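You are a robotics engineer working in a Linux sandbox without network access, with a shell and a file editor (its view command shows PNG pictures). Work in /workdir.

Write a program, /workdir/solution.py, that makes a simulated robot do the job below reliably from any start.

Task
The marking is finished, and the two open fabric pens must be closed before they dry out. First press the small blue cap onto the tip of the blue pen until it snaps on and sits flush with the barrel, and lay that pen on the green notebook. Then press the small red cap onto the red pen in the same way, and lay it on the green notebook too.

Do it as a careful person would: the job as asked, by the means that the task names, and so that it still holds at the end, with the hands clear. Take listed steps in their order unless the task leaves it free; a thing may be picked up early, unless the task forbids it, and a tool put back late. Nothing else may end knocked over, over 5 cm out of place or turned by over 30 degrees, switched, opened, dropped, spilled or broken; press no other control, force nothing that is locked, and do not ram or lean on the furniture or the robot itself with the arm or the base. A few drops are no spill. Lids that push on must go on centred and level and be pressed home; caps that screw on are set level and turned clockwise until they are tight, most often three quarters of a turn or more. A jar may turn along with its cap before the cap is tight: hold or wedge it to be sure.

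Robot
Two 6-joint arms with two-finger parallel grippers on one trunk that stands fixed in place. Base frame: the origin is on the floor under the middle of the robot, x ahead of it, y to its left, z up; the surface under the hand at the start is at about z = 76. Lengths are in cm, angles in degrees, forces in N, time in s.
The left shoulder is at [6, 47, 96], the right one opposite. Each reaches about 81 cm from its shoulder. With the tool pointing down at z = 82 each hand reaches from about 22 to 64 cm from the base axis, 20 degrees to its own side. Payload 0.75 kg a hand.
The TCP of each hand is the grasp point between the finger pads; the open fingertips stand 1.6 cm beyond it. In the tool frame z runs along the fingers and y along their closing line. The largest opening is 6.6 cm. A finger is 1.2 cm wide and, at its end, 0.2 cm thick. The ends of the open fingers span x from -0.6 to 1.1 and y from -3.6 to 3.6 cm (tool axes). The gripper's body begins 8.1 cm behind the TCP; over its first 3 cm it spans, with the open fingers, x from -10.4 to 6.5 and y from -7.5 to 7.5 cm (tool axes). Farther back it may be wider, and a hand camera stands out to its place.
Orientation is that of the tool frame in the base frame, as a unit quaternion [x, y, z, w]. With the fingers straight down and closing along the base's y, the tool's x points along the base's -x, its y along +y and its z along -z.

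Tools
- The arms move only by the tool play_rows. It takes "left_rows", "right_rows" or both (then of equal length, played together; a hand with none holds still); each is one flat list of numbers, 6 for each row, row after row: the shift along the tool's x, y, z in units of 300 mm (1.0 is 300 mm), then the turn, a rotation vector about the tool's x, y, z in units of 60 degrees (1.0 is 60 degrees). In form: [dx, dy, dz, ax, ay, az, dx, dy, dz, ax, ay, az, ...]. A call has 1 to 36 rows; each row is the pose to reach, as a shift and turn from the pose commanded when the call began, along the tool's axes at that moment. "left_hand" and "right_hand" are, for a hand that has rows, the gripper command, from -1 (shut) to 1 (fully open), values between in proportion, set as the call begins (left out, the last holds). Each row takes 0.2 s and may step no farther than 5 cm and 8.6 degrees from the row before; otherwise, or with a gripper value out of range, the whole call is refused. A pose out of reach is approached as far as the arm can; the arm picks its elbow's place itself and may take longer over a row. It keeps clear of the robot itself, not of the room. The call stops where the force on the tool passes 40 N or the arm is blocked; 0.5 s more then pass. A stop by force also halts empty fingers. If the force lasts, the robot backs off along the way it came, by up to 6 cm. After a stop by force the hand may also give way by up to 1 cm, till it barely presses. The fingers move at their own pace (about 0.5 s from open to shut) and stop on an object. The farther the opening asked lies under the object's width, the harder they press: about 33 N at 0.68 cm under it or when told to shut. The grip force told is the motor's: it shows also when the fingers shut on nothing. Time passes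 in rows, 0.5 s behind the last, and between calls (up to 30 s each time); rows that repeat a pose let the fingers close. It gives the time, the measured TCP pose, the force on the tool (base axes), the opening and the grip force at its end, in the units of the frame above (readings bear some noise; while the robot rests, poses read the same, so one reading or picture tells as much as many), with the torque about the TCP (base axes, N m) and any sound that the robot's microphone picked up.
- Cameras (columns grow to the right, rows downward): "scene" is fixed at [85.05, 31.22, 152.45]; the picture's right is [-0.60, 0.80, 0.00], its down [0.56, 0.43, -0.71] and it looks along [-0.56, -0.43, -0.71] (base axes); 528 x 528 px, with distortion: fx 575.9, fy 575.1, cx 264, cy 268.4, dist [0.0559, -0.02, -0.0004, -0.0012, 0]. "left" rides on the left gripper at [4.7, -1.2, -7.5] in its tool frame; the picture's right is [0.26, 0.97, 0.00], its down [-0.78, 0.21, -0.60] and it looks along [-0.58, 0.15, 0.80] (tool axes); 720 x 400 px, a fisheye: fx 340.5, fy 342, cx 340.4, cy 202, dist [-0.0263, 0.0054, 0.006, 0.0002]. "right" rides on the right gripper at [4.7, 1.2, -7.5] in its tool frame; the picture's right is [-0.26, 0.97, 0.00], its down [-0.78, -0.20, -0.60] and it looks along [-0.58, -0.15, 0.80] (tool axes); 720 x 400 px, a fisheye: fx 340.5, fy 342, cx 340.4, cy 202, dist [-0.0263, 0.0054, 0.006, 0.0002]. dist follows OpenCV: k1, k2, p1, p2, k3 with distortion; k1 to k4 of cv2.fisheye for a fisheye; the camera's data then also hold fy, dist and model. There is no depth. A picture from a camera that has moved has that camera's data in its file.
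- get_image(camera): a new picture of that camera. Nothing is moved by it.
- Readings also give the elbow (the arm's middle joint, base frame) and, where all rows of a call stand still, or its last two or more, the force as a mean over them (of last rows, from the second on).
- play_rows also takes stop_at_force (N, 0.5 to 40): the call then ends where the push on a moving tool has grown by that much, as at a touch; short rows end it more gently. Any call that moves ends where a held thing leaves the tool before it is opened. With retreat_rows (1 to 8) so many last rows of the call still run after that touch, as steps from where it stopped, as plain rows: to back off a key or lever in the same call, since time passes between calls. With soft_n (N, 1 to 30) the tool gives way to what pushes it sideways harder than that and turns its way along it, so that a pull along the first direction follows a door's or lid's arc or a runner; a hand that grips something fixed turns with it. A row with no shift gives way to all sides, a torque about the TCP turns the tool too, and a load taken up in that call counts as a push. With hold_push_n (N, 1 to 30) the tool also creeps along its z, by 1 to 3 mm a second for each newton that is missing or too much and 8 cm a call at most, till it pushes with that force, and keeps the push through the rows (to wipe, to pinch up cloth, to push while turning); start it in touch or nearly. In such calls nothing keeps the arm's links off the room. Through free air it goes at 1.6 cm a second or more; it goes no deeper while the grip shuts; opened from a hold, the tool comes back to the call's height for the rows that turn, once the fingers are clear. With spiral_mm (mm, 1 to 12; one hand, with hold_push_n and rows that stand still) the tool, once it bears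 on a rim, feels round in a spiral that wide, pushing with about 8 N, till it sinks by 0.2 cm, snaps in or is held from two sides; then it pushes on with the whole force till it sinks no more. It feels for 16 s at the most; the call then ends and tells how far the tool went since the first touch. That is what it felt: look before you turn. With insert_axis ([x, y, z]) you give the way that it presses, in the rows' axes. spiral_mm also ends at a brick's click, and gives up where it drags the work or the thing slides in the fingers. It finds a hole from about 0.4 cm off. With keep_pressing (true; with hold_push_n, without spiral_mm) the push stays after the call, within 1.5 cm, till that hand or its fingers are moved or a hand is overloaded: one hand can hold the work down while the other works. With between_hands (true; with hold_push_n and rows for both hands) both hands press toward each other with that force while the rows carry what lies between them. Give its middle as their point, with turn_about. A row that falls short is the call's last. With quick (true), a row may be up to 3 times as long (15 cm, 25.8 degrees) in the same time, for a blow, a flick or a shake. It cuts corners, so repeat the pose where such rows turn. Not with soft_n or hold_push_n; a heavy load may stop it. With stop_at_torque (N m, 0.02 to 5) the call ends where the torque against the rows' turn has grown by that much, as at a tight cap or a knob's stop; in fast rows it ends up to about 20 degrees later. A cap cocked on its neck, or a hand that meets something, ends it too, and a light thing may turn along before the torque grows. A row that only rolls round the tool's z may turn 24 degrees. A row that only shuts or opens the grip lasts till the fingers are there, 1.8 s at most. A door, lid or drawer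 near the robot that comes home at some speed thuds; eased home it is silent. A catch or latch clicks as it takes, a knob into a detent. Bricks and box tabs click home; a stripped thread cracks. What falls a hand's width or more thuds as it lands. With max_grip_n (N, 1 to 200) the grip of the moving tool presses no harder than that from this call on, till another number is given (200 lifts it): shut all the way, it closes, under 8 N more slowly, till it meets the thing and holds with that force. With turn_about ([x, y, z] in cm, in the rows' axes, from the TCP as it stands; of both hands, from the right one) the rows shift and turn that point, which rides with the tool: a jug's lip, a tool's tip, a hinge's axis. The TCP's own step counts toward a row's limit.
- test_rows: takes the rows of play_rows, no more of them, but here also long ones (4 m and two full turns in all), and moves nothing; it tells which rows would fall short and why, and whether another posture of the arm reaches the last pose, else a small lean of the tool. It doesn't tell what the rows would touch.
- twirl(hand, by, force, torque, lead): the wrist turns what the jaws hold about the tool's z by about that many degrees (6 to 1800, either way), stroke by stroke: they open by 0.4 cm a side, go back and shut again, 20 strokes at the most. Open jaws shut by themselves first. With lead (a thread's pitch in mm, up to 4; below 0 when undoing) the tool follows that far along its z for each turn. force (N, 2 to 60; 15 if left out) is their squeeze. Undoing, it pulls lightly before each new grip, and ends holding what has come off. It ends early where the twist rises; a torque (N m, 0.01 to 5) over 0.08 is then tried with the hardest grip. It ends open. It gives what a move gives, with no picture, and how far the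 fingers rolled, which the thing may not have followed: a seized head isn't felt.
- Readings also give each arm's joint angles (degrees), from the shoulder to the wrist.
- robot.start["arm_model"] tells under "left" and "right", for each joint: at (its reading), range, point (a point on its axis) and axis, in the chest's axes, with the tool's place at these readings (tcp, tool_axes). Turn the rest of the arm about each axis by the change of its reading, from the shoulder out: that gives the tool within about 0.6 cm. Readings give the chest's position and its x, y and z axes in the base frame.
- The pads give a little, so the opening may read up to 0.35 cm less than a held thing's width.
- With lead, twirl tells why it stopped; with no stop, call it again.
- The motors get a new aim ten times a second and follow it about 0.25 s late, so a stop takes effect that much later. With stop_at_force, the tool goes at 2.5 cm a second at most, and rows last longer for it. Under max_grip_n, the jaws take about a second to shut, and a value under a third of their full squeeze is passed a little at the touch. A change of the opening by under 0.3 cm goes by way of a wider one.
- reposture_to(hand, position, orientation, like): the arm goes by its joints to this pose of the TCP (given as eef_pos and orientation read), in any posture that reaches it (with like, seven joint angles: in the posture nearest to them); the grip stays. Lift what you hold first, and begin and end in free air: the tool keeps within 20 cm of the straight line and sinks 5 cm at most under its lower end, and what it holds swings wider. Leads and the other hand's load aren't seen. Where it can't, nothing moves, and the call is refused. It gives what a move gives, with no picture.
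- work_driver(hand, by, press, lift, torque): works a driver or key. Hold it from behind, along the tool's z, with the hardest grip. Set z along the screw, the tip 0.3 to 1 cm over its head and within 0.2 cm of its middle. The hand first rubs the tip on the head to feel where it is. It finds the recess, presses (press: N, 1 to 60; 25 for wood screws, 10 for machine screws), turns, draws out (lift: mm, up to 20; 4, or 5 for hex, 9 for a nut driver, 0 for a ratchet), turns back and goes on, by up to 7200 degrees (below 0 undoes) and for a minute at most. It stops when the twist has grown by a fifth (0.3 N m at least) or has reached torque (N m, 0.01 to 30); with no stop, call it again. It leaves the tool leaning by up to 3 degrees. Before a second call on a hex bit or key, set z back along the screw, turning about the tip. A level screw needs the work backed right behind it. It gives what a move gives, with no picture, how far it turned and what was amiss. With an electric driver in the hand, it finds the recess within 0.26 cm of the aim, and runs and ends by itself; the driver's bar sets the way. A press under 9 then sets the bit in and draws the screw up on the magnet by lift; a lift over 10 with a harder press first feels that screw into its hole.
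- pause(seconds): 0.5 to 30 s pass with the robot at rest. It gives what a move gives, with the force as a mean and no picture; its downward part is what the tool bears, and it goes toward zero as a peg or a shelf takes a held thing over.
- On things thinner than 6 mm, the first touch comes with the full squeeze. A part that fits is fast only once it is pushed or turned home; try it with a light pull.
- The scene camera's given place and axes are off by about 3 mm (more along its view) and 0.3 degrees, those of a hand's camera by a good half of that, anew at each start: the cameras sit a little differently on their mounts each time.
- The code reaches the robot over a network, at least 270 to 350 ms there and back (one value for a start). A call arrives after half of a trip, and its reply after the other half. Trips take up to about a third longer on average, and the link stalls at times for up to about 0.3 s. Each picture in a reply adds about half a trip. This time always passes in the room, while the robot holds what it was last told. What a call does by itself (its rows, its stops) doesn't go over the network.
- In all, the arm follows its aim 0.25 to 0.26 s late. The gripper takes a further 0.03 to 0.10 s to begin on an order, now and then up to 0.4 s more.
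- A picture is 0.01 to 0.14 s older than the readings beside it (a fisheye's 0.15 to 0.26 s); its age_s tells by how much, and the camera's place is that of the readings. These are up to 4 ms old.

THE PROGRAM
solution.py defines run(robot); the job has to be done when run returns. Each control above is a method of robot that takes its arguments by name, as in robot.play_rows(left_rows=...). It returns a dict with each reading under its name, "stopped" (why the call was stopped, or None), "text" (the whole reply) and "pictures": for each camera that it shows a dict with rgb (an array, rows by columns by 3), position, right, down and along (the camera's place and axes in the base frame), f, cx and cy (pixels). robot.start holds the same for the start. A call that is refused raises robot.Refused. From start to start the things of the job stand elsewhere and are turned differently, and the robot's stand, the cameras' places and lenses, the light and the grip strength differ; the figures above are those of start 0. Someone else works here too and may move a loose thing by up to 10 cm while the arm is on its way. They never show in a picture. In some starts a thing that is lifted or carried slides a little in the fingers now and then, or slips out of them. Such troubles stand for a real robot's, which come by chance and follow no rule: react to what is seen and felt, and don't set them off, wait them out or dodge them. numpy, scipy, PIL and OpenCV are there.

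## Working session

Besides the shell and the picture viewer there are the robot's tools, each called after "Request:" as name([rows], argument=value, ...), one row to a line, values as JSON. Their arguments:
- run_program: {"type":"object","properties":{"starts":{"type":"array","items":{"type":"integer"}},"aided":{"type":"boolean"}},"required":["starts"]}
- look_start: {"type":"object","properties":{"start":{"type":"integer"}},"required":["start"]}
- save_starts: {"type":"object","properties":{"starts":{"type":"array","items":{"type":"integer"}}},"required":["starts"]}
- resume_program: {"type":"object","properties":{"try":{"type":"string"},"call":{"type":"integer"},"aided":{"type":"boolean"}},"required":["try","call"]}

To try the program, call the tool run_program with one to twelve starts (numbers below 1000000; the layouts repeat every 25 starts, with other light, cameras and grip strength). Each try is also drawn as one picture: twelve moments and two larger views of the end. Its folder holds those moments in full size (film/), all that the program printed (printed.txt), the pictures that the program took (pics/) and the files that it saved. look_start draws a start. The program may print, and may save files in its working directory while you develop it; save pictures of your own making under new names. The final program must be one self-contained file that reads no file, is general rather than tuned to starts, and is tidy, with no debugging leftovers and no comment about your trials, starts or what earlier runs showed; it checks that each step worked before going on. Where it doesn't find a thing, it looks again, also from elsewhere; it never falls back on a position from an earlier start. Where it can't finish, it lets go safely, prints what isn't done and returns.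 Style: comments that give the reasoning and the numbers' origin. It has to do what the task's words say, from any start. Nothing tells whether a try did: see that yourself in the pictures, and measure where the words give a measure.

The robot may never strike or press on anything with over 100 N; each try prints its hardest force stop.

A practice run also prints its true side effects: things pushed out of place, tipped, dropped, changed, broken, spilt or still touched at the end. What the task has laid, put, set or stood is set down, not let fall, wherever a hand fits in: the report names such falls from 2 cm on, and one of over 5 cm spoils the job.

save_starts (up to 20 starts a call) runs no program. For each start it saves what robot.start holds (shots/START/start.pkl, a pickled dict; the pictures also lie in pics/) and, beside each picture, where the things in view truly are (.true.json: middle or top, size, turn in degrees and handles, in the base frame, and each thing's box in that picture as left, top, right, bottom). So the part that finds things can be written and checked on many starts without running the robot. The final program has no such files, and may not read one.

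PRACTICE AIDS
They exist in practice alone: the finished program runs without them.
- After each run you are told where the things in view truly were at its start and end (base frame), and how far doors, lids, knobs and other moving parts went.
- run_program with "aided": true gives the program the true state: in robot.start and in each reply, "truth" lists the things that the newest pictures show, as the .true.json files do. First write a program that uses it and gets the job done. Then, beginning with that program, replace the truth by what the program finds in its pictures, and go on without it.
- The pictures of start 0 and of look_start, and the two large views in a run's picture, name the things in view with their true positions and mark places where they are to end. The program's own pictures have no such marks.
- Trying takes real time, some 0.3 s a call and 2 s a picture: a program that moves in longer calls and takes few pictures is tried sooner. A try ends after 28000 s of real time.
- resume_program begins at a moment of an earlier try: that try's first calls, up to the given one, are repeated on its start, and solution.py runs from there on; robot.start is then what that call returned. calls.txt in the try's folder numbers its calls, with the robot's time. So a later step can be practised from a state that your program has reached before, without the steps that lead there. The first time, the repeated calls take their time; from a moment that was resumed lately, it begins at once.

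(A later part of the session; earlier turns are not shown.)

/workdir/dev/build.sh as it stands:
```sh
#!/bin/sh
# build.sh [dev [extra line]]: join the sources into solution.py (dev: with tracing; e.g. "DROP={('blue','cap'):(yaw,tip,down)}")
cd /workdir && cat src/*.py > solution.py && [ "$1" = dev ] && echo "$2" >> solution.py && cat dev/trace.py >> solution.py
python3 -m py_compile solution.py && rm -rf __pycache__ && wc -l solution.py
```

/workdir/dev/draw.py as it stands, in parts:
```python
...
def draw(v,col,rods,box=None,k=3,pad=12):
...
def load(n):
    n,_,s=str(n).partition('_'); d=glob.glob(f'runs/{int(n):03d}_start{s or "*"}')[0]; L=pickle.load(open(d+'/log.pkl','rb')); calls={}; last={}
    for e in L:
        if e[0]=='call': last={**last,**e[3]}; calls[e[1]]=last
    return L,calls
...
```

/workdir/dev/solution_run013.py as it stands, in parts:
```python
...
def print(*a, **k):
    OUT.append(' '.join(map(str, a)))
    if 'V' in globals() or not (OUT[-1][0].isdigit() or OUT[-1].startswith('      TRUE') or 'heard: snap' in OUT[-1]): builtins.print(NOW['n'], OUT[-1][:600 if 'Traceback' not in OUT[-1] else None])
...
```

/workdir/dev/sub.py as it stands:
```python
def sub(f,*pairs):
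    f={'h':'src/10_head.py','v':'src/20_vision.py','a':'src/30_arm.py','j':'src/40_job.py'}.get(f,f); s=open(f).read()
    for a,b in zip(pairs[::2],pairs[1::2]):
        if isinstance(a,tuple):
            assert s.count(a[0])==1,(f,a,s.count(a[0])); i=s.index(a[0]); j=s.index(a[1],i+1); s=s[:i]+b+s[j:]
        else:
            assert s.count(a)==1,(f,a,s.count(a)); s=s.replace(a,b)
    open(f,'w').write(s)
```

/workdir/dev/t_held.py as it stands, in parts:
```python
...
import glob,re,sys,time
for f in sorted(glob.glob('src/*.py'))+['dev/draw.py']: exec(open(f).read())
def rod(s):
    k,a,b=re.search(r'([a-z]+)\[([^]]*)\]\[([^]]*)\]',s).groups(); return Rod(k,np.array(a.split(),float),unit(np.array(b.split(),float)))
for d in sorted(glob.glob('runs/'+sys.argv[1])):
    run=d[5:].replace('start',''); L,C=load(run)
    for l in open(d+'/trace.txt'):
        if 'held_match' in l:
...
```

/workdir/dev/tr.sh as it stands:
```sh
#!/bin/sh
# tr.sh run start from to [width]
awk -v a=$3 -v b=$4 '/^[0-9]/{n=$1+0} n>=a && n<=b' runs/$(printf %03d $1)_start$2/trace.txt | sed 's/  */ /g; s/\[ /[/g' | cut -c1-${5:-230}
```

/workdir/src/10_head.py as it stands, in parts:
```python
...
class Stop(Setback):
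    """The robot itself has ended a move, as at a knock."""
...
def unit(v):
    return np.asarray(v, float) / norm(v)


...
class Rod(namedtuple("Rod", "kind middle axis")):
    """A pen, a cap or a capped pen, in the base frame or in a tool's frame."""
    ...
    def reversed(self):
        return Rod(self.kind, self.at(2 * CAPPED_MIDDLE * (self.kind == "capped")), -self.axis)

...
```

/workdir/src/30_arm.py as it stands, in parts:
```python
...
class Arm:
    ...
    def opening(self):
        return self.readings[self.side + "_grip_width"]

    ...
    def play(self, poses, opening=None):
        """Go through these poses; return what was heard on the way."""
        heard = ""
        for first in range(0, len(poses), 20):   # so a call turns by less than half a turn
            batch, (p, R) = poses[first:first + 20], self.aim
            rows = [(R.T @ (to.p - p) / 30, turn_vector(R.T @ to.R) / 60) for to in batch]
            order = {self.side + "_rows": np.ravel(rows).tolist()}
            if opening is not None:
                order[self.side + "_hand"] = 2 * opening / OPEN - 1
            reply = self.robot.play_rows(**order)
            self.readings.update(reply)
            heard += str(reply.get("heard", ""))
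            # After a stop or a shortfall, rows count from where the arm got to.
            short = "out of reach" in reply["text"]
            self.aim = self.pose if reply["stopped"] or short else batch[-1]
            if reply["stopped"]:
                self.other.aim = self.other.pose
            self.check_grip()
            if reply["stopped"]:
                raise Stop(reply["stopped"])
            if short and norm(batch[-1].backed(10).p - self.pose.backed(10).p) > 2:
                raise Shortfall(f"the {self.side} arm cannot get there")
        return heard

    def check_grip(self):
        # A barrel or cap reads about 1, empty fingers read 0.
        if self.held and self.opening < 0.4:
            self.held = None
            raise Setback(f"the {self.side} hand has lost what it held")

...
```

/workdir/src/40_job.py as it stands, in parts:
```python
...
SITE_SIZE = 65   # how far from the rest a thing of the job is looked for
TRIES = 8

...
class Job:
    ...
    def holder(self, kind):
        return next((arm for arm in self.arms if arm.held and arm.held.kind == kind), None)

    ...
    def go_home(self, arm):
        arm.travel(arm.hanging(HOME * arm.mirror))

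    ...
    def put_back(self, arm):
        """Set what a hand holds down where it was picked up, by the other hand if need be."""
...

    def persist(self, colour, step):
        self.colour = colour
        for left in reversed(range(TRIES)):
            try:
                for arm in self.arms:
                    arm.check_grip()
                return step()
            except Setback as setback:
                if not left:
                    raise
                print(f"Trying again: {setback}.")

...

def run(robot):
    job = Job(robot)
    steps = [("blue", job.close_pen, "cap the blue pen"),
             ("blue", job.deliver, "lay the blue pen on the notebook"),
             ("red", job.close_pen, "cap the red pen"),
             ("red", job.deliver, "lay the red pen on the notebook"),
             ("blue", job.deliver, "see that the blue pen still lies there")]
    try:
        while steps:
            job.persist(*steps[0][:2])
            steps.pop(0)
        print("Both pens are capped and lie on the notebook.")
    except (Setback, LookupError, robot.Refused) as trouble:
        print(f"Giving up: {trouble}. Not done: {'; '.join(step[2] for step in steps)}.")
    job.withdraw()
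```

```bash
cd /workdir && cat > /tmp/ed.py <<'EOF'
exec(open('dev/sub.py').read())
sub('j',('    def persist(self','def run(robot)'),'''    # Seeing it through

    def persist(self, colour, step):
        """Do a step, going on after each setback from how things then stand."""
        self.colour, troubles = colour, []
        for left in reversed(range(TRIES)):
            try:
                for arm in self.arms:
                    arm.check_grip()
                if len(set(troubles)) < len(troubles):   # the same one twice: take fresh grips
                    troubles = []
                    self.empty_hands()
                return step()
            except Setback as setback:
                if not left:
                    raise
                troubles.append(str(setback))
                print(f"Trying again: {setback}.")

    def empty_hands(self):
        """Set down whatever is held; a cap first, as a pen may have to change hands for it."""
        for kind in ("cap", "pen", "capped"):
            with suppress(Setback, self.robot.Refused):
                if self.holder(kind):
                    self.put_back(self.holder(kind))

    def withdraw(self):
        self.empty_hands()
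        for arm in self.arms:
            with suppress(Setback, self.robot.Refused):
                self.go_home(arm)


''','TRIES = 8','TRIES = 10')
sub('a','raise Stop(reply["stopped"])','raise Stop(f"the {self.side} arm was stopped on its way")')
EOF
python3 /tmp/ed.py; dev/build.sh dev; python3 dev/mock.py 0 | tail -1 & python3 dev/mock.py 5 | tail -1; wait
```

```text
1372 solution.py
OK t 268 calls 128 pics 49 [3.5, 3.5]
OK t 330 calls 152 pics 61 [3.2, 3.6]
```

Request:
run_program(starts=[22,24,5,20,25,26,27,28,29,30], aided=true)

```text
start 22: the program ran to its end; ended at 487 s after 297 calls; force stops 1, the hardest at 40 N; side effects: none; picture: runs/018_start22/film.png
truly, at the start (base frame, cm): blue fabric pen middle [41.3, 3.7, 76.5], turned -3.0 degrees; notebook middle [51.6, -24.2, 76.7], turned 76.0 degrees; red fabric pen middle [33.3, 3.7, 76.5], turned -3.0 degrees; pen cap middle [37.0, -17.0, 77.7], turned -90.0 degrees; pen cap middle [31.0, -17.0, 77.7], turned -90.0 degrees; pocket welt piece middle [67.0, -22.0, 76.1], its own corners [[58.0, -17.0, 76.0], [58.0, -27.0, 76.0], [76.0, -27.0, 76.1], [76.0, -17.0, 76.0]], 100% lying open; pattern weight middle [59.0, 13.5, 77.5], turned -90.0 degrees
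truly, at the end (base frame, cm): blue fabric pen middle [51.3, -21.1, 77.9], turned -121.0 degrees; notebook middle [51.6, -24.2, 76.7], turned 76.0 degrees; red fabric pen middle [50.3, -25.0, 77.9], turned -120.0 degrees; pen cap middle [55.3, -27.8, 78.0], turned -120.0 degrees; pen cap middle [56.3, -24.0, 78.0], turned -121.0 degrees; pattern weight middle [59.0, 13.5, 77.5], turned -90.0 degrees
92    !! 92 ['stopped in row 3 (right hand): the force on the tool passed its limit at 40 N (the readings are from after the stop); the commanded pose is now the measured one']
105 Trying again: the red pen is not before the left hand.
140 Trying again: the pen does not show below the cap.
151 Trying again: the pen does not show below the cap.
220 Trying again: the pen does not show below the cap.
295 Both pens are capped and lie on the notebook.

start 24: the program ran to its end; ended at 403 s after 244 calls; force stops 0; side effects: none; picture: runs/018_start24/film.png
truly, at the start (base frame, cm): blue fabric pen middle [46.3, 8.7, 76.5], turned -3.0 degrees; notebook middle [56.2, -22.1, 76.7], turned 86.0 degrees; red fabric pen middle [38.3, 8.7, 76.5], turned -3.0 degrees; pen cap middle [36.0, -12.0, 77.7], turned -90.0 degrees; pen cap middle [42.0, -12.0, 77.7], turned -90.0 degrees; pattern weight middle [64.0, 18.5, 77.5], turned -90.0 degrees; pattern weight middle [71.5, 18.7, 77.5], turned -70.0 degrees
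truly, at the end (base frame, cm): blue fabric pen middle [54.4, -21.1, 77.9], turned 64.0 degrees; notebook middle [56.1, -22.3, 76.7], turned 86.0 degrees; red fabric pen middle [54.5, -25.4, 77.9], turned -115.0 degrees; pen cap middle [59.8, -27.9, 78.0], turned -116.0 degrees; pen cap middle [59.6, -23.7, 78.0], turned -117.0 degrees; pattern weight middle [64.0, 18.5, 77.5], turned -90.0 degrees
5 Trying again: the blue pen is not before the left hand.
8 Trying again: the blue pen is not where it was seen.
242 Both pens are capped and lie on the notebook.

start 5: the program ran to its end; ended at 431 s after 254 calls; force stops 0; side effects: none; picture: runs/018_start5/film.png
truly, at the start (base frame, cm): blue fabric pen middle [74.2, -40.7, 76.5], turned -48.0 degrees; notebook middle [63.6, -68.2, 76.7], turned -128.0 degrees; red fabric pen middle [68.6, -35.0, 76.5], turned -48.0 degrees; pen cap middle [52.3, -48.1, 77.7], turned -135.0 degrees; pen cap middle [56.6, -52.3, 77.7], turned -135.0 degrees
truly, at the end (base frame, cm): blue fabric pen middle [63.5, -65.8, 77.9], turned -142.0 degrees; notebook middle [63.6, -68.2, 76.7], turned -128.0 degrees; red fabric pen middle [61.1, -69.1, 77.9], turned -139.0 degrees
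251 Both pens are capped and lie on the notebook.

start 20: the program ran to its end; ended at 350 s after 201 calls; force stops 0; side effects: none; picture: runs/018_start20/film.png
truly, at the start (base frame, cm): blue fabric pen middle [41.3, 13.7, 76.5], turned -3.0 degrees; notebook middle [40.5, -20.4, 76.6], turned -178.0 degrees; red fabric pen middle [33.3, 13.7, 76.5], turned -3.0 degrees; pen cap middle [37.0, -7.0, 77.7], turned -90.0 degrees; pen cap middle [31.0, -7.0, 77.7], turned -90.0 degrees; pattern weight middle [59.0, 23.5, 77.5], turned -90.0 degrees; pocket welt piece middle [67.0, -12.0, 76.1], its own corners [[58.0, -7.0, 76.0], [58.0, -17.0, 76.0], [76.0, -17.0, 76.1], [76.0, -7.0, 76.0]], 100% lying open; pattern weight middle [66.5, 23.7, 77.5], turned -70.0 degrees
truly, at the end (base frame, cm): blue fabric pen middle [42.0, -20.5, 77.9], turned 19.0 degrees; notebook middle [40.5, -20.4, 76.6], turned -178.0 degrees; red fabric pen middle [37.9, -21.3, 77.9], turned 18.0 degrees; pen cap middle [36.1, -15.8, 77.9], turned 18.0 degrees; pen cap middle [40.1, -15.1, 77.9], turned 18.0 degrees; pattern weight middle [59.0, 23.5, 77.5], turned -90.0 degrees; pattern weight middle [66.5, 23.7, 77.5], turned -70.0 degrees
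199 Both pens are capped and lie on the notebook.

start 25: the program ran to its end; ended at 324 s after 195 calls; force stops 0; side effects: none; picture: runs/018_start25/film.png
truly, at the start (base frame, cm): blue fabric pen middle [41.3, 13.7, 76.5], turned -3.0 degrees; notebook middle [51.8, -14.4, 76.7], turned 76.0 degrees; red fabric pen middle [33.3, 13.7, 76.5], turned -3.0 degrees; pen cap middle [31.0, -7.0, 77.7], turned -90.0 degrees; pen cap middle [37.0, -7.0, 77.7], turned -90.0 degrees; pocket welt piece middle [67.0, -12.0, 76.1], its own corners [[58.0, -7.0, 76.0], [58.0, -16.9, 76.0], [75.9, -17.1, 76.1], [76.0, -7.1, 76.0]], 100% lying open
truly, at the end (base frame, cm): blue fabric pen middle [50.2, -17.0, 77.9], turned -125.0 degrees; notebook middle [51.7, -14.6, 76.7], turned 75.0 degrees; red fabric pen middle [50.7, -13.7, 77.9], turned -124.0 degrees; pen cap middle [54.9, -20.3, 78.0], turned -125.0 degrees; pen cap middle [55.6, -16.9, 78.0], turned -124.0 degrees; pattern weight middle [59.0, 23.5, 77.5], turned -90.0 degrees; pattern weight middle [66.5, 23.7, 77.5], turned -70.0 degrees
193 Both pens are capped and lie on the notebook.

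start 26: the program ran to its end; ended at 865 s after 523 calls; force stops 0; side effects: red pen/cap tipped; red pen/cap is still touched; picture: runs/018_start26/film.png
truly, at the start (base frame, cm): blue fabric pen middle [41.3, 18.7, 76.5], turned -3.0 degrees; notebook middle [48.3, -4.6, 76.6], turned 173.0 degrees; red fabric pen middle [33.3, 18.7, 76.5], turned -3.0 degrees; pen cap middle [31.0, -2.0, 77.7], turned -90.0 degrees; pattern weight middle [59.0, 28.5, 77.5], turned -90.0 degrees; pen cap middle [37.0, -2.0, 77.7], turned -90.0 degrees; pattern weight middle [66.5, 28.7, 77.5], turned -70.0 degrees; pattern weight middle [74.0, 28.3, 77.5], turned -50.0 degrees; pattern weight middle [81.5, 28.6, 77.5], turned -30.0 degrees
truly, at the end (base frame, cm): blue fabric pen middle [45.7, -5.2, 77.9], turned 6.0 degrees; notebook middle [48.3, -4.6, 76.6], turned 173.0 degrees; red fabric pen middle [31.9, 19.2, 76.5], turned -179.0 degrees; pen cap middle [11.5, -36.1, 83.9], turned 179.0 degrees; pattern weight middle [59.0, 28.5, 77.5], turned -90.0 degrees; pen cap middle [45.0, 0.5, 77.9], turned 6.0 degrees; pattern weight middle [66.5, 28.7, 77.5], turned -70.0 degrees
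truly, parts that move: heat dial turns from 0 (shut) to 270 (open) degrees: 0 at the start, 0 to 0 on the way, 0 at the end; self clean button slides from 0 (shut) to 2 (open) mm: -0 at the start, -0 to -0 on the way, -0 at the end; spray button slides from 0 (shut) to 5 (open) mm: -0 at the start, -0 to -0 on the way, -0 at the end; steam slider slides from 0 (shut) to 10 (open) mm: -0 at the start, -0 to -0 on the way, -0 at the end; steam shot button slides from 0 (shut) to 5 (open) mm: -0 at the start, -0 to -0 on the way, -0 at the end; fill flap turns from 0 (shut) to 120 (open) degrees: -0 at the start, -0 to -0 on the way, -0 at the end
137    !! 137 ['heard: thud', 'stopped in row 4 (right hand): the held thing left the tool; the commanded pose is now the measured one']
139 Trying again: the right hand has lost what it held.
208    !! 208 ["left hand out of reach, approached as far as the arm can: row 9 (row 9: the arm can't take that pose from this posture; short by 0.6 cm and 2.0 degrees)"]
228 Trying again: the pen keeps sliding in the fingers.
298 Trying again: the pen keeps sliding in the fingers.
354 Trying again: the red cap is not where it was seen.
445 Trying again: the red cap is not where it was seen.
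521 Giving up: the red cap is nowhere in sight. Not done: cap the red pen; lay the red pen on the notebook; see that the blue pen still lies there.

start 27: the program ran to its end; ended at 324 s after 193 calls; force stops 2, the hardest at 40 N; side effects: none; picture: runs/018_start27/film.png
truly, at the start (base frame, cm): blue fabric pen middle [41.3, 13.7, 76.5], turned -3.0 degrees; notebook middle [52.5, -16.3, 76.7], turned 87.0 degrees; red fabric pen middle [33.3, 13.7, 76.5], turned -3.0 degrees; pen cap middle [31.0, -7.0, 77.7], turned -90.0 degrees; pen cap middle [37.0, -7.0, 77.7], turned -90.0 degrees; pattern weight middle [59.0, 23.5, 77.5], turned -90.0 degrees; pattern weight middle [66.5, 23.7, 77.5], turned -70.0 degrees; pocket welt piece middle [67.0, -12.0, 76.1], its own corners [[58.0, -7.0, 76.0], [58.0, -17.0, 76.0], [76.0, -17.0, 76.1], [76.0, -7.0, 76.0]], 100% lying open
truly, at the end (base frame, cm): blue fabric pen middle [51.8, -13.7, 77.9], turned -108.0 degrees; notebook middle [52.5, -16.3, 76.7], turned 87.0 degrees; red fabric pen middle [51.6, -17.9, 77.9], turned -110.0 degrees; pen cap middle [57.0, -19.8, 78.0], turned -110.0 degrees; pattern weight middle [59.0, 23.5, 77.5], turned -90.0 degrees; pen cap middle [57.4, -15.5, 78.0], turned -109.0 degrees; pattern weight middle [66.5, 23.7, 77.5], turned -70.0 degrees
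89    !! 89 ['stopped in row 2 (right hand): the force on the tool passed its limit at 40 N (the readings are from after the stop); the commanded pose is now the measured one']
182    !! 182 ['stopped in row 3 (right hand): the force on the tool passed its limit at 40 N (the readings are from after the stop); the commanded pose is now the measured one']
191 Both pens are capped and lie on the notebook.

start 28: the program ran to its end; ended at 354 s after 217 calls; force stops 0; side effects: none; picture: runs/018_start28/film.png
truly, at the start (base frame, cm): blue fabric pen middle [41.3, 8.7, 76.5], turned -3.0 degrees; notebook middle [53.4, -20.6, 76.7], turned -74.0 degrees; red fabric pen middle [33.3, 8.7, 76.5], turned -3.0 degrees; pen cap middle [37.0, -12.0, 77.7], turned -90.0 degrees; pen cap middle [31.0, -12.0, 77.7], turned -90.0 degrees; pattern weight middle [59.0, 18.5, 77.5], turned -90.0 degrees; pocket welt piece middle [67.0, -17.0, 76.1], its own corners [[58.0, -12.0, 76.0], [58.0, -22.0, 76.0], [76.0, -22.0, 76.1], [76.0, -12.0, 76.0]], 100% lying open; pattern weight middle [66.5, 18.7, 77.5], turned -70.0 degrees
truly, at the end (base frame, cm): blue fabric pen middle [51.9, -22.5, 77.9], turned -58.0 degrees; notebook middle [53.2, -20.8, 76.7], turned -74.0 degrees; red fabric pen middle [50.7, -17.5, 77.9], turned -55.0 degrees; pen cap middle [56.5, -19.0, 78.0], turned -56.0 degrees; pen cap middle [55.3, -14.0, 78.0], turned -56.0 degrees; pattern weight middle [59.0, 18.5, 77.5], turned -90.0 degrees; pattern weight middle [66.5, 18.7, 77.5], turned -70.0 degrees
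5 Trying again: the blue pen is not before the left hand.
215 Both pens are capped and lie on the notebook.

start 29: the program ran to its end; ended at 455 s after 268 calls; force stops 0; side effects: none; picture: runs/018_start29/film.png
truly, at the start (base frame, cm): blue fabric pen middle [41.3, 13.7, 76.5], turned -3.0 degrees; notebook middle [47.4, -10.8, 76.6], turned -180.0 degrees; red fabric pen middle [33.3, 13.7, 76.5], turned -3.0 degrees; pen cap middle [31.0, -7.0, 77.7], turned -90.0 degrees; pen cap middle [37.0, -7.0, 77.7], turned -90.0 degrees; pattern weight middle [59.0, 23.5, 77.5], turned -90.0 degrees; pocket welt piece middle [67.0, -12.0, 76.1], its own corners [[58.0, -7.0, 76.0], [58.0, -17.0, 76.0], [76.0, -17.0, 76.1], [76.0, -7.0, 76.0]], 100% lying open
truly, at the end (base frame, cm): blue fabric pen middle [48.7, -11.4, 77.9], turned 10.0 degrees; notebook middle [47.4, -10.8, 76.6], turned -180.0 degrees; red fabric pen middle [45.2, -11.3, 77.9], turned 10.0 degrees; pen cap middle [44.2, -5.6, 78.0], turned 9.0 degrees; pen cap middle [47.6, -5.7, 77.9], turned 8.0 degrees; pattern weight middle [59.0, 23.5, 77.5], turned -90.0 degrees; pattern weight middle [66.5, 23.7, 77.5], turned -70.0 degrees
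266 Both pens are capped and lie on the notebook.

start 30: the program ran to its end; ended at 447 s after 253 calls; force stops 0; side effects: none; picture: runs/018_start30/film.png
truly, at the start (base frame, cm): blue fabric pen middle [74.3, -40.6, 76.5], turned -48.0 degrees; notebook middle [63.6, -68.2, 76.7], turned -128.0 degrees; red fabric pen middle [68.6, -35.0, 76.5], turned -48.0 degrees; pen cap middle [52.3, -48.1, 77.7], turned -135.0 degrees; pen cap middle [56.6, -52.3, 77.7], turned -135.0 degrees
truly, at the end (base frame, cm): blue fabric pen middle [61.5, -69.3, 77.9], turned -142.0 degrees; notebook middle [63.4, -68.2, 76.7], turned -129.0 degrees; red fabric pen middle [64.1, -66.6, 77.9], turned -139.0 degrees
250 Both pens are capped and lie on the notebook.
```

```bash
cd /workdir; dev/tr.sh 18 26 108 232 250
```

```text
108 174s settle left P[33.05 20.93 79.16]z[0. 0. -1.]x[-0.05 -1. 0. ] -> None at [32.93 21. 79.22] lead [-0.31 0.02 -0.6 ]
114 182s lower left -> True at [32.99 20.92 77.64] lead [-0.31 0.02 -0.6 ]
115 184s grip left pen[32.94 18.68 76.26][0.05 1. -0. ] -> None held pen[2.23 0. 1.4 ][-1. 0. -0.] w0.91
 TRUE [('red fab', [32.4, 19.3, 83.4], 163.0, 87)]
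117 185s held_match view117 pen[2.23 0. 1.4 ][-1. 0. -0.] -> [pen[2.01 0.27 1.23][-1. 0.01 -0.03] a1.00 f1.00 c62.5, False] gain -11.3
 TRUE [('red fab', [32.4, 19.3, 83.5], 164.0, 87)]
118 185s held_match view118 pen[2.23 0. 1.4 ][-1. 0. -0.] -> [pen[2.01 0.22 1.23][-1. 0. -0.03] a1.00 f1.00 c60.7, False] gain 1.5
 TRUE [('red fab', [29.3, 26.2, 84.1], 50.0, 90)]
121 196s resting_rods view121 red cap [31.09 -1.94 77.66] 14 -> [cap[31.17 -1.38 77.58][-0.02 -0.02 1. ]] 
122 199s settle right P[31.33 -1.08 81.58]z[0. 0. -1.]x[-0.48 -0.88 0. ] -> None at [31.52 -0.92 81.84] lead [-0.12 -0.27 -0.83]
123 199s sight right cap[31.17 -1.38 77.58][-0.02 -0.02 1. ] 0.60 0.30 -> [cap[31.18 -1.45 77.53][-0.04 -0.03 1. ], True, [28.15 -4.52 89.35]] a1.00 f0.99
127 208s settle right P[31.32 -1.16 79.03]z[0. 0. -1.]x[-0.48 -0.88 0. ] -> None at [31.47 -0.91 79.15] lead [-0.17 -0.3 -0.82]
128 210s grip right cap[31.18 -1.45 77.53][-0.04 -0.03 1. ] -> None held cap[0.61 0. 1.53][0.03 0. -1. ] w1.13
 TRUE [('red fab', [29.3, 26.2, 84.3], 48.0, 90), ('pen cap', [34.0, -18.4, 102.5], -102.0, 4)]
131 215s held_match view131 cap[0.61 0. 1.53][0.03 0. -1. ] -> [cap[0.7 -0.12 1.62][0.03 0. -1. ] a1.00 f0.99 c22.1, False] gain 0.2
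 TRUE [('red fab', [33.5, -17.7, 89.3], -69.0, 0), ('pen cap', [33.9, -18.4, 102.5], -102.0, 4)]
133 220s held_match view133 pen[2.23 0. 1.4 ][-1. 0. -0.] -> [pen[2.02 0.22 1.4 ][-1. -0. -0.03] a1.00 f0.94 c94.9, False] gain 1.7
134 223s settle right P[35.91 -16.31 102.48]z[-0.01 -0.01 -1. ]x[-0.7 -0.72 0.01] -> None at [35.74 -16.64 102.49] lead [0. 0.03 -0.83]
 TRUE [('pen cap', [35.1, -17.7, 101.1], -103.0, 1)]
 TRUE [('red fab', [33.5, -17.7, 89.4], -69.0, 0)]
136 223s paired_match 1.40 -> [-0.75 0.3 -1. -0.02 -0.04 -0. ] a0.98 f0.60 a0.96 f0.96 OFF [1.71 0.1 0.08] gap 3.58 ang [2.41 -0.24 0.06]
 !! 137 ['heard: thud', 'stopped in row 4 (right hand): the held thing left the tool; the commanded pose is now the measured one']
137 227s settle right P[33.99 -16.69 100.04]z[0.04 0.01 -1. ]x[-0.69 -0.73 -0.03] RAISED Setback('the right hand has lost what it held')
Trying again: the right hand has lost what it held.
 TRUE [('red fab', [33.5, -17.8, 89.3], -69.0, 0), ('pen cap', [11.6, -36.1, 83.9], 178.0, 90)]
140 230s resting_rods view140 red cap [37.19 -1.93 77.63] 65 -> [] 
 TRUE [('red fab', [27.9, 31.7, 96.2], -30.0, 85)]
143 237s resting_rods view143 red cap [37.19 -1.93 77.63] 65 -> [cap[-5.78 38.7 76.49][0.79 -0.61 -0.05]] 
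145 239s overlook right [27.86 -20.97 96.03] -> view145 
145 239s resting_rods view145 red cap [37.19 -1.93 77.63] 65 -> [] 
 TRUE [('red fab', [28.0, 31.7, 96.3], -30.0, 85)]
147 241s overlook right [36.22 -11.02 96.03] -> view147 
147 241s resting_rods view147 red cap [37.19 -1.93 77.63] 65 -> [] 
149 244s overlook right [45.86 0.47 96.03] -> view149 
149 244s resting_rods view149 red cap [37.19 -1.93 77.63] 65 -> [] 
 TRUE [('red fab', [26.0, 23.6, 91.0], -42.0, 84)]
151 246s overlook left [27.86 20.93 96.03] -> view151 
151 246s resting_rods view151 red cap [37.19 -1.93 77.63] 65 -> [] 
 TRUE [('red fab', [34.2, 13.4, 91.3], -42.0, 84)]
154 250s overlook left [36.22 10.98 96.03] -> view154 
154 250s resting_rods view154 red cap [37.19 -1.93 77.63] 65 -> [cap[49.16 7.84 76.7 ][-0.84 0.54 -0.02]] 
155 250s held_match view155 pen[2.23 0. 1.4 ][-1. 0. -0.] -> [pen[1.96 0.21 1.37][-1. 0. -0.06] a1.00 f0.99 c44.9, False] gain 3.8
 TRUE [('red fab', [36.1, 0.0, 96.4], -58.0, 6)]
158 258s held_match view158 pen[2.23 0. 1.4 ][-1. 0. -0.] -> [pen[2.05 0.17 1.43][-1. 0.01 -0.05] a1.00 f0.98 c85.3, False] gain 3.2
 TRUE [('red fab', [36.1, -0.1, 96.4], -58.0, 6)]
160 264s sight right pen[37.15 0.48 96.86][-0.02 0.06 1. ] 2.50 1.00 -> [pen[35.67 0.34 97.51][-0.09 0.06 0.99], True, [27.64 -12.31 89.67]] a1.00 f0.89
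162 266s sight right pen[35.67 0.34 97.51][-0.09 0.06 0.99] 0.60 0.80 -> [pen[35.69 0.42 97.5 ][-0.1 0.03 0.99], True, [28.39 -12.89 90.13]] a1.00 f0.90
 TRUE [('red fab', [36.1, -0.2, 96.4], -58.0, 6)]
164 269s sight right pen[35.67 0.34 97.51][-0.09 0.06 0.99] 0.60 0.80 -> [pen[35.9 0.31 97.65][-0.1 0.06 0.99], True, [25.23 -11.01 89.48]] a1.00 f0.88
166 271s sight right pen[35.24 -0.38 97.13][-0.06 0.1 0.99] 0.50 0.04 -> [pen[35.27 -0.32 97.4 ][-0.06 0.1 0.99], True, [27.79 -9.86 90.41]] a1.00 f0.87
168 276s settle right P[35.02 -0.96 96.08]z[0.55 0.83 -0.05]x[0.06 -0.1 -0.99] -> None at [34.95 -0.96 96.15] lead [0.62 0.19 -0.32]
169 278s grip right pen[35.27 -0.32 97.4 ][-0.06 0.1 0.99] -> None held pen[-1.35 0. 0.57][-1. 0. -0.] w0.89
172 286s hand_over left [1.90, 0] -> None 
 TRUE [('red fab', [36.2, -0.1, 96.4], -58.0, 5)]
173 286s held_match view173 pen[-1.35 0. 0.57][-1. 0. -0.] -> [pen[-1.22 -0.02 0.78][-1. -0.01 0.02] a0.99 f0.97 c82.8, False] gain 1.1
 TRUE [('red fab', [37.4, 0.1, 95.0], -58.0, 2)]
175 289s held_match view175 pen[-1.35 0. 0.57][-1. 0. -0.] -> [pen[-1.24 -0.07 0.78][-1. -0.01 0.02] a0.99 f0.97 c89.6, False] gain 0.7
 TRUE [('red fab', [37.5, 0.2, 95.1], -58.0, 2)]
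178 296s sight left pen[36.67 0.05 95.95][0.02 0.02 1. ] 2.50 1.00 -> [pen[39.12 0.44 96. ][0.01 -0.01 1. ], True, [26.91 12.03 91.83]] a1.00 f0.83
180 298s sight left pen[39.12 0.44 96. ][0.01 -0.01 1. ] 0.60 0.80 -> [pen[39.28 0.24 96.05][-0.01 -0. 1. ], True, [27.8 11.37 92.2 ]] a1.00 f0.81
182 300s sight left pen[39.12 0.44 96. ][0.01 -0.01 1. ] 0.60 0.80 -> [pen[39.01 -0.06 96.06][0.01 -0.01 1. ], True, [31.11 13.37 92.21]] a1.00 f0.79
184 302s sight left pen[38.24 1.26 95.18][0.01 -0.02 1. ] 0.50 0.04 -> [pen[38.2 1.22 95.05][0.01 -0.02 1. ], True, [30.77 9.9 93.43]] a1.00 f0.75
186 308s settle left P[37.89 1.68 97.31]z[0.55 -0.83 -0.02]x[-0.01 0.02 -1. ] -> None at [37.97 1.69 97.22] lead [0.08 -0.29 -0.62]
187 310s grip left pen[38.2 1.22 95.05][0.01 -0.02 1. ] -> None held pen[2.16 0. 0.46][-1. 0. 0.02] w0.91
191 319s hand_over right [-1.70, 0] -> None 
 TRUE [('red fab', [37.7, 0.2, 95.0], -54.0, 2)]
192 319s held_match view192 pen[2.16 0. 0.46][-1. 0. 0.02] -> [pen[2.27 0.1 0.61][-1. 0.01 0.01] a1.00 f0.94 c85.9, False] gain 0.6
 TRUE [('red fab', [36.4, -0.6, 94.5], -55.0, 3)]
194 321s held_match view194 pen[2.16 0. 0.46][-1. 0. 0.02] -> [pen[2.25 0.09 0.61][-1. 0.01 0.01] a1.00 f0.93 c85.0, False] gain 0.6
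 TRUE [('red fab', [36.4, -0.7, 94.9], -55.0, 3)]
197 328s sight right pen[37.07 0.19 94.49][0.03 -0.01 1. ] 2.50 1.00 -> [pen[35.86 -0.44 96.08][-0.01 -0.03 1. ], True, [27.13 -11.79 86.99]] a1.00 f0.88
 TRUE [('red fab', [36.4, -0.7, 95.0], -55.0, 2)]
199 330s sight right pen[35.86 -0.44 96.08][-0.01 -0.03 1. ] 0.60 0.80 -> [pen[35.91 -0.24 96.16][-0.02 -0.05 1. ], True, [27.99 -13.05 87.02]] a1.00 f0.89
201 332s sight right pen[35.86 -0.44 96.08][-0.01 -0.03 1. ] 0.60 0.80 -> [pen[36.05 -0.4 96.32][-0.04 -0.05 1. ], True, [24.55 -11.12 86.96]] a1.00 f0.87
 TRUE [('red fab', [36.4, -0.7, 95.1], -55.0, 2)]
203 335s sight right pen[35.48 -0.94 95.74][0.02 0. 1. ] 0.50 0.04 -> [pen[35.56 -0.93 96.07][0.01 0.01 1. ], True, [27.68 -9.94 88.84]] a1.00 f0.85
204 338s settle right P[35.21 -1.44 94.65]z[0.55 0.83 -0.01]x[-0.01 -0.01 -1. ] -> None at [35.39 -1.38 94.61] lead [0.44 0.13 -0.29]
205 340s grip right pen[35.56 -0.93 96.07][0.01 0.01 1. ] -> None held pen[-1.49 0. 0.38][-1. 0. -0.] w0.91
 !! 208 ["left hand out of reach, approached as far as the arm can: row 9 (row 9: the arm can't take that pose from this posture; short by 0.6 cm and 2.0 degrees)"]
209 349s hand_over left [1.90, 0] -> None 
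 TRUE [('red fab', [36.6, -0.7, 95.2], -55.0, 2)]
210 349s held_match view210 pen[-1.49 0. 0.38][-1. 0. -0.] -> [pen[-1.44 -0.07 0.55][-1. -0. 0.01] a0.99 f0.98 c85.5, False] gain 0.2
 TRUE [('red fab', [37.4, 0.1, 95.3], -55.0, 2)]
212 351s held_match view212 pen[-1.49 0. 0.38][-1. 0. -0.] -> [pen[-1.42 -0.04 0.57][-1. -0. 0.02] a0.99 f0.97 c90.5, False] gain 0.3
 TRUE [('red fab', [37.5, 0.2, 95.3], -55.0, 2)]
215 358s sight left pen[36.61 0.03 96.13][0.02 0.01 1. ] 2.50 1.00 -> [pen[38.91 0.6 96.04][-0. -0.01 1. ], True, [27.54 11.81 92.57]] a1.00 f0.78
217 360s sight left pen[38.91 0.6 96.04][-0. -0.01 1. ] 0.60 0.80 -> [pen[39.13 0.37 96.07][-0.01 0.01 1. ], True, [28.04 11.27 92.6 ]] a1.00 f0.79
219 362s sight left pen[38.91 0.6 96.04][-0. -0.01 1. ] 0.60 0.80 -> [pen[38.97 0.05 96.07][-0. 0. 1.], True, [31.28 13.4 92.73]] a1.00 f0.82
 TRUE [('red fab', [37.5, 0.3, 95.3], -55.0, 2)]
221 364s sight left pen[38.33 1.16 95.41][0. -0.01 1. ] 0.50 0.04 -> [pen[38.28 1.12 95.31][0. -0.01 1. ], True, [31.33 9.83 94.17]] a1.00 f0.92
223 370s settle left P[37.96 1.6 97.42]z[0.55 -0.83 -0.01]x[-0. 0.01 -1. ] -> None at [37.92 1.73 97.5 ] lead [-0.16 -0.24 -1.4 ]
224 372s grip left pen[38.28 1.12 95.31][0. -0.01 1. ] -> None held pen[2.16 0. 0.6 ][-1. 0. 0.02] w0.91
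228 381s hand_over right [-1.70, 0] -> None 
Trying again: the pen keeps sliding in the fingers.
 TRUE [('red fab', [37.7, 0.2, 95.2], -55.0, 2)]
229 381s held_match view229 pen[2.16 0. 0.6 ][-1. 0. 0.02] -> [pen[2.26 0.13 0.72][-1. 0.01 0.01] a1.00 f0.94 c84.9, False] gain 0.8
 TRUE [('red fab', [36.6, -0.7, 95.4], -55.0, 3)]
231 383s held_match view231 pen[2.16 0. 0.6 ][-1. 0. 0.02] -> [pen[2.26 0.13 0.72][-1. 0.01 0.01] a1.00 f0.93 c88.8, False] gain 1.2
 TRUE [('red fab', [36.6, -0.8, 95.7], -55.0, 3)]
```

View /workdir/runs/018_start26/film.png

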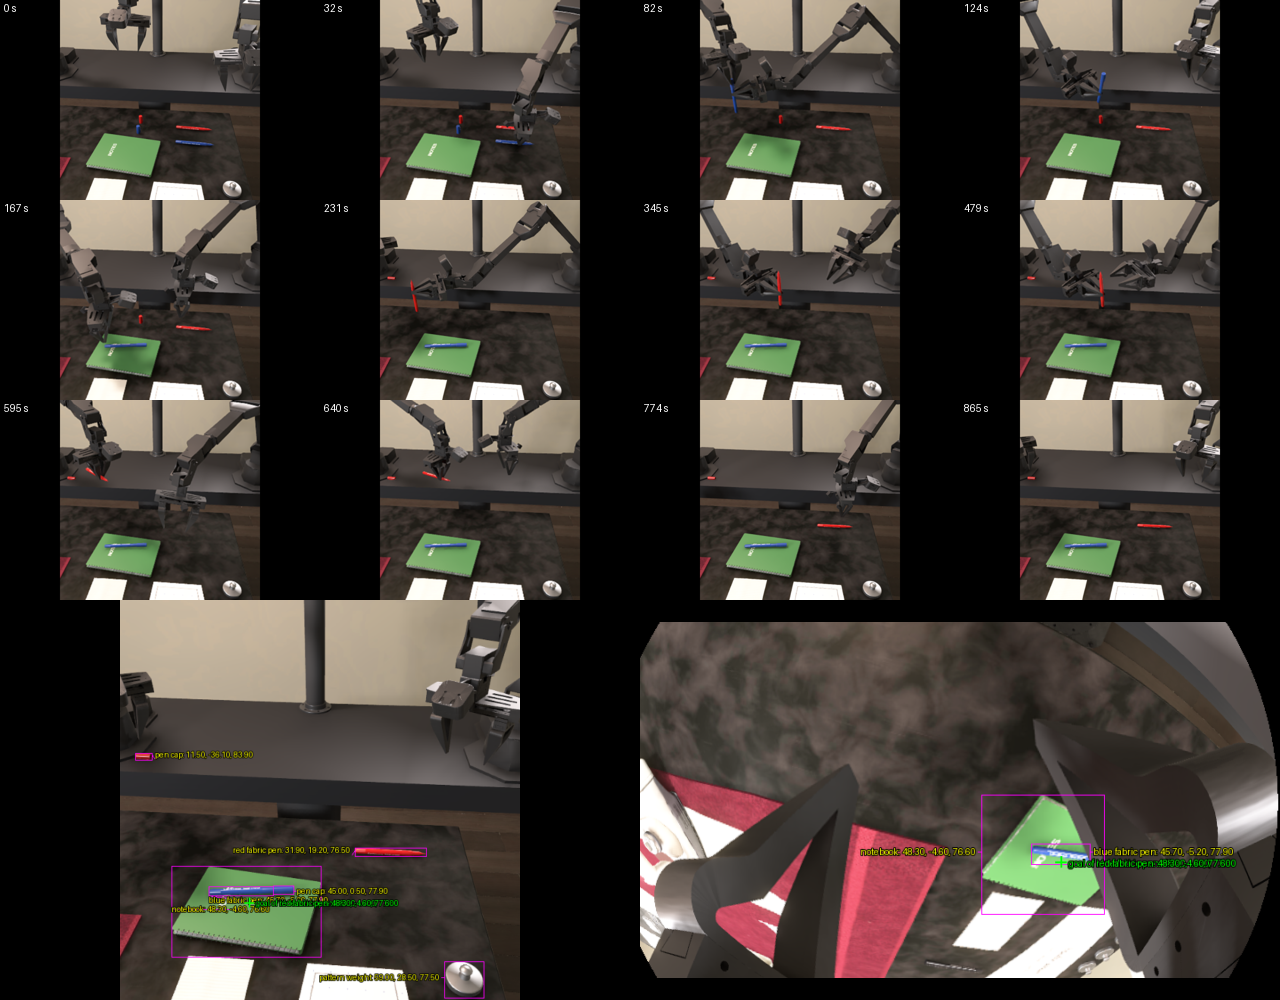

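```bash
cd /workdir && cat > dev/capgrips.py <<'EOF'
import glob,re,sys,time
for f in sorted(glob.glob('src/*.py'))+['dev/draw.py']: exec(open(f).read())
def rod(s):
    k,a,b=re.search(r'([a-z]+)\[([^]]*)\]\[([^]]*)\]',s).groups(); return Rod(k,np.array(a.split(),float),unit(np.array(b.split(),float)))
for d in sorted(glob.glob('runs/'+sys.argv[1])):
    if not glob.glob(d+'/trace.txt'): continue
    run=d[5:].replace('start',''); L,C=load(run); n=None
    for l in open(d+'/trace.txt'):
        if ' grip ' in l and 'held cap[' in l: n=int(l.split()[0]); side=l.split()[3]; h=rod(l.split('held')[1])
        if n and 'held_match' in l and '[cap[' in l:
            s=rod(l.split('->')[1]); w=[e[3][side+'_grip_width'] for e in L if e[0]=='call' and n<=e[1]<n+22 and e[2]=='play_rows']
            print(run,n,f'x {h.middle[0]:.2f} seen {s.middle[0]:.2f} z {h.middle[2]:.2f} {s.middle[2]:.2f} ax {s.axis[0]:.2f} F{C[n][side+"_finger_force"]:.0f}',*w[:12]); n=None
EOF
python3 dev/capgrips.py '01[368]*'
```

```text
013_11 27 x 0.22 seen 0.23 z 1.36 1.45 ax -0.21 F29 1.17 1.17 1.17 1.17 1.17 1.17 1.17 1.17 1.17 1.17 1.17 1.17
013_11 119 x 0.11 seen 0.25 z 1.23 1.39 ax -0.04 F29 1.17 1.17 1.17 1.17 1.17 1.17 1.17 1.17 1.17 1.17 1.17 1.17
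013_12 29 x 0.32 seen 0.34 z 1.55 1.52 ax -0.01 F24 1.17 1.17 1.17 1.17 1.17 1.17 1.17 1.17 1.17 1.17 1.17 1.17
013_12 139 x 0.13 seen 0.19 z 1.57 1.60 ax -0.02 F24 1.17 1.17 1.17 1.17 1.17 1.17 1.17 1.17 1.17 1.17 1.17 1.17
013_13 29 x 0.35 seen 0.70 z 1.61 1.81 ax -0.29 F32 1.16 1.16 1.16 1.16 1.16 1.16 1.16 1.16 1.16 1.16 1.16 1.16
013_13 131 x 0.18 seen 0.50 z 1.53 1.87 ax -0.28 F32 1.16 1.16 1.16 1.16 1.16 1.16 1.16 1.16 1.16 1.16 1.16 1.16
013_14 26 x 0.31 seen 0.35 z 1.43 1.52 ax -0.02 F31 1.17 1.17 1.17 1.17 1.17 1.17 1.17 1.17 1.17 1.17 1.17 1.17
013_14 139 x 0.38 seen 0.79 z 1.61 1.58 ax -0.40 F31 1.19 1.19 1.19 1.19 1.19 1.19 1.19 1.19 1.19 1.19 1.19 1.19
013_14 257 x 0.15 seen 0.42 z 1.40 1.48 ax -0.35 F31 1.17 1.17 1.17 1.17 1.17 1.17 1.17 1.17 1.17 1.17 1.17 1.17
013_15 27 x 0.14 seen 0.18 z 1.41 1.42 ax -0.01 F21 1.15 1.15 1.15 1.15 1.15 1.15 1.15 1.15 1.15 1.15 1.15 1.15
013_15 123 x 0.31 seen 0.36 z 1.59 1.62 ax -0.01 F21 1.18 1.18 1.18 1.18 1.18 1.18 1.18 1.18 1.18 1.18 1.18 1.18
013_16 29 x 0.16 seen 0.18 z 1.37 1.43 ax 0.01 F24 1.19 1.19 1.19 1.19 1.16 1.16 1.16 1.16 1.16 1.16 1.16 1.16
013_16 129 x 0.47 seen 0.44 z 1.65 1.68 ax 0.01 F24 1.16 1.16 1.16 1.16 1.16 1.16 1.16 1.16 1.16 1.16 1.16 1.16
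013_17 32 x 0.32 seen 0.32 z 1.42 1.49 ax 0.03 F34 1.17 1.17 1.17 1.17 1.17 1.17 1.17 1.17 1.17 1.17 1.17 1.17
013_17 138 x 0.19 seen 0.20 z 1.43 1.45 ax 0.03 F33 1.17 1.17 1.17 1.17 1.17 1.17 1.17 1.17 1.17 1.17 1.17 1.17
013_5 94 x 0.36 seen 0.39 z 1.71 1.82 ax 0.01 F33 1.16 1.16 1.16 1.16 1.16 1.16 1.16 1.16 1.16 1.16 1.16 1.16
013_5 216 x 0.08 seen 0.26 z 1.38 1.79 ax -0.23 F33 1.16 1.16 1.16 1.16 1.16 1.16 1.16 1.16 1.16 1.16 1.16 1.16
013_8 33 x 0.23 seen 0.30 z 1.38 1.57 ax 0.04 F24 1.18 1.18 1.18 1.18 1.18 1.18 1.18 1.18 1.18 1.18 1.18 1.18
013_8 131 x 0.09 seen 0.16 z 1.32 1.45 ax 0.04 F24 1.18 1.18 1.18 1.18 1.18 1.18 1.18 1.18 1.18 1.18 1.18 1.18
016_10 26 x 0.33 seen 0.25 z 1.28 1.25 ax 0.01 F25 1.16 1.21 1.16 1.16 1.16 1.16 1.16 1.16 1.16 1.16 1.16 1.16
016_10 119 x 0.20 seen 0.15 z 1.31 1.31 ax 0.00 F25 1.15 1.15 1.16 1.16 1.16 1.16 1.16 1.16 1.16 1.16 1.16 1.16
016_14 24 x 0.24 seen 0.20 z 1.27 1.26 ax 0.01 F31 1.17 1.17 1.17 1.17 1.17 1.17 1.17 1.17 1.17 1.17 1.17 1.17
016_14 126 x 0.46 seen 0.38 z 1.61 1.51 ax 0.00 F31 1.17 1.17 1.17 1.17 1.17 1.17 1.15 1.15 1.15 1.15 1.15 1.15
016_16 25 x 0.20 seen 0.20 z 1.21 1.28 ax 0.04 F24 1.19 1.19 1.19 1.19 1.19 1.19 1.19 1.19 1.19 1.19 1.19 1.19
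016_16 116 x 0.21 seen 0.19 z 1.26 1.25 ax 0.03 F24 1.16 1.16 1.16 1.16 1.16 1.16 1.16 1.16 1.16 1.16 1.16 1.16
016_18 26 x 0.19 seen 0.21 z 1.29 1.36 ax 0.02 F33 1.15 1.15 1.15 1.15 1.15 1.15 1.15 1.15 1.15 1.15 1.15 1.15
016_18 118 x 0.59 seen 0.62 z 1.60 1.64 ax 0.02 F33 1.15 1.15 1.15 1.15 1.15 1.15 1.15 1.15 1.15 1.15 1.15 1.15
016_19 25 x 0.57 seen 0.46 z 1.48 1.46 ax -0.01 F22 1.18 1.18 1.18 1.18 1.18 1.18 1.18 1.18 1.18 1.18 1.18 1.18
016_19 130 x 0.32 seen 0.26 z 1.31 1.28 ax -0.00 F22 1.18 1.18 1.18 1.18 1.18 1.18 1.18 1.18 1.18 1.18 1.18 1.18
016_20 41 x 0.25 seen 0.22 z 1.38 1.43 ax 0.04 F23 1.18 1.18 1.18 1.18 1.18 1.18 1.18 1.18 1.18 1.18 1.18 1.18
016_20 135 x 0.24 seen 0.22 z 1.44 1.47 ax 0.03 F23 1.18 1.18 1.18 1.18 1.18 1.18 1.18 1.18 1.18 1.18 1.18 1.18
016_21 28 x 0.38 seen 0.31 z 1.44 1.45 ax 0.02 F33 1.15 1.15 1.15 1.15 1.15 1.15 1.15 1.15 1.15 1.15 1.15 1.15
016_21 115 x 0.31 seen 0.22 z 1.29 1.28 ax 0.01 F33 1.15 1.15 1.15 1.15 1.15 1.15 1.15 1.15 1.15 1.15 1.15 1.15
016_23 33 x 0.44 seen 0.42 z 1.41 1.49 ax 0.00 F33 1.18 1.15 1.15 1.15 1.15 1.15 1.15 1.15 1.15 1.15 1.15 1.15
016_23 127 x 0.56 seen 0.58 z 1.50 1.61 ax 0.02 F33 1.18 1.18 1.15 1.15 1.15 1.15 1.15 1.15 1.15 1.15 1.15 1.15
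018_20 28 x 0.25 seen 0.22 z 1.36 1.41 ax 0.04 F23 1.18 1.18 1.18 1.18 1.18 1.18 1.18 1.18 1.18 1.18 1.18 1.18
018_20 128 x 0.26 seen 0.27 z 1.43 1.47 ax 0.02 F23 1.18 1.18 1.18 1.18 1.18 1.18 1.18 1.18 1.18 1.18 1.18 1.18
018_22 28 x 0.33 seen 0.32 z 1.44 1.46 ax 0.02 F33 1.16 1.16 1.16 1.16 1.16 1.16 1.16 1.16 1.16 1.16 1.16 1.16
018_22 129 x 0.21 seen 0.24 z 1.46 1.53 ax 0.02 F33 1.16 1.16 1.16 1.16 1.16 1.16 1.16 1.16 1.16 1.16 1.16 1.16
018_22 209 x 0.21 seen 0.23 z 1.31 1.37 ax 0.02 F32 1.16 1.16 1.16 1.16 1.16 1.16 1.16 1.16 1.16 1.16 1.16 1.16
018_24 56 x 0.32 seen 0.32 z 1.42 1.48 ax 0.01 F33 1.16 1.16 1.16 1.16 1.16 1.16 1.16 1.16 1.16 1.16 1.16 1.16
018_24 160 x 0.23 seen 0.20 z 1.30 1.26 ax 0.02 F33 1.16 1.16 1.16 1.16 1.16 1.16 1.16 1.16 1.16 1.16
018_25 26 x 0.33 seen 0.34 z 1.32 1.39 ax 0.02 F27 1.18 1.18 1.18 1.18 1.18 1.18 1.18 1.18 1.18 1.18 1.18 1.18
018_25 120 x 0.39 seen 0.39 z 1.42 1.44 ax 0.02 F27 1.18 1.18 1.18 1.18 1.18 1.18 1.18 1.18 1.18 1.18 1.18 1.18
018_26 29 x 0.51 seen 0.59 z 1.57 1.69 ax -0.05 F33 1.15 1.15 1.15 1.15 1.15 1.15 1.15 1.15 1.15 1.15 1.15 1.15
018_26 128 x 0.61 seen 0.70 z 1.53 1.62 ax 0.03 F33 1.13 1.13 1.13 1.13 1.1 0.0 0.0 0.0 0.0 0.0 6.6 6.6
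018_27 26 x 0.27 seen 0.19 z 1.46 1.45 ax 0.00 F29 1.12 1.12 1.12 1.12 1.12 1.12 1.12 1.12 1.12 1.12 1.12 1.12
018_27 124 x 0.42 seen 0.34 z 1.52 1.48 ax 0.00 F29 1.16 1.16 1.16 1.16 1.16 1.16 1.16 1.16 1.16 1.16 1.16 1.16
018_28 41 x 0.71 seen 0.62 z 1.57 1.55 ax 0.02 F34 1.17 1.17 1.17 1.17 1.17 1.17 1.17 1.17 1.17 1.17 1.17 1.17
018_28 135 x 0.26 seen 0.25 z 1.34 1.35 ax 0.01 F34 1.17 1.17 1.17 1.17 1.17 1.17 1.17 1.17 1.17 1.17 1.17 1.17
018_29 33 x 0.34 seen 0.34 z 1.31 1.37 ax 0.03 F31 1.16 1.16 1.16 1.16 1.16 1.16 1.16 1.16 1.16 1.16 1.16 1.16
018_29 182 x 0.45 seen 0.44 z 1.41 1.44 ax 0.02 F31 1.16 1.16 1.16 1.16 1.16 1.16 1.16 1.16 1.16 1.16 1.16 1.16
018_30 47 x 0.39 seen 0.28 z 1.44 1.42 ax 0.02 F31 1.18 1.15 1.15 1.15 1.15 1.15 1.15 1.15 1.15 1.15 1.15 1.15
018_30 172 x 0.24 seen 0.21 z 1.47 1.51 ax 0.00 F32 1.18 1.18 1.18 1.15 1.15 1.15 1.15 1.15 1.15 1.15 1.15 1.15
018_5 45 x 0.27 seen 0.32 z 1.30 1.40 ax 0.04 F33 1.16 1.16 1.16 1.16 1.16 1.16 1.16 1.16 1.16 1.16 1.16 1.16
018_5 170 x 0.19 seen 0.25 z 1.21 1.30 ax 0.04 F32 1.16 1.16 1.16 1.16 1.16 1.16 1.16 1.16 1.16 1.16 1.16 1.16
```

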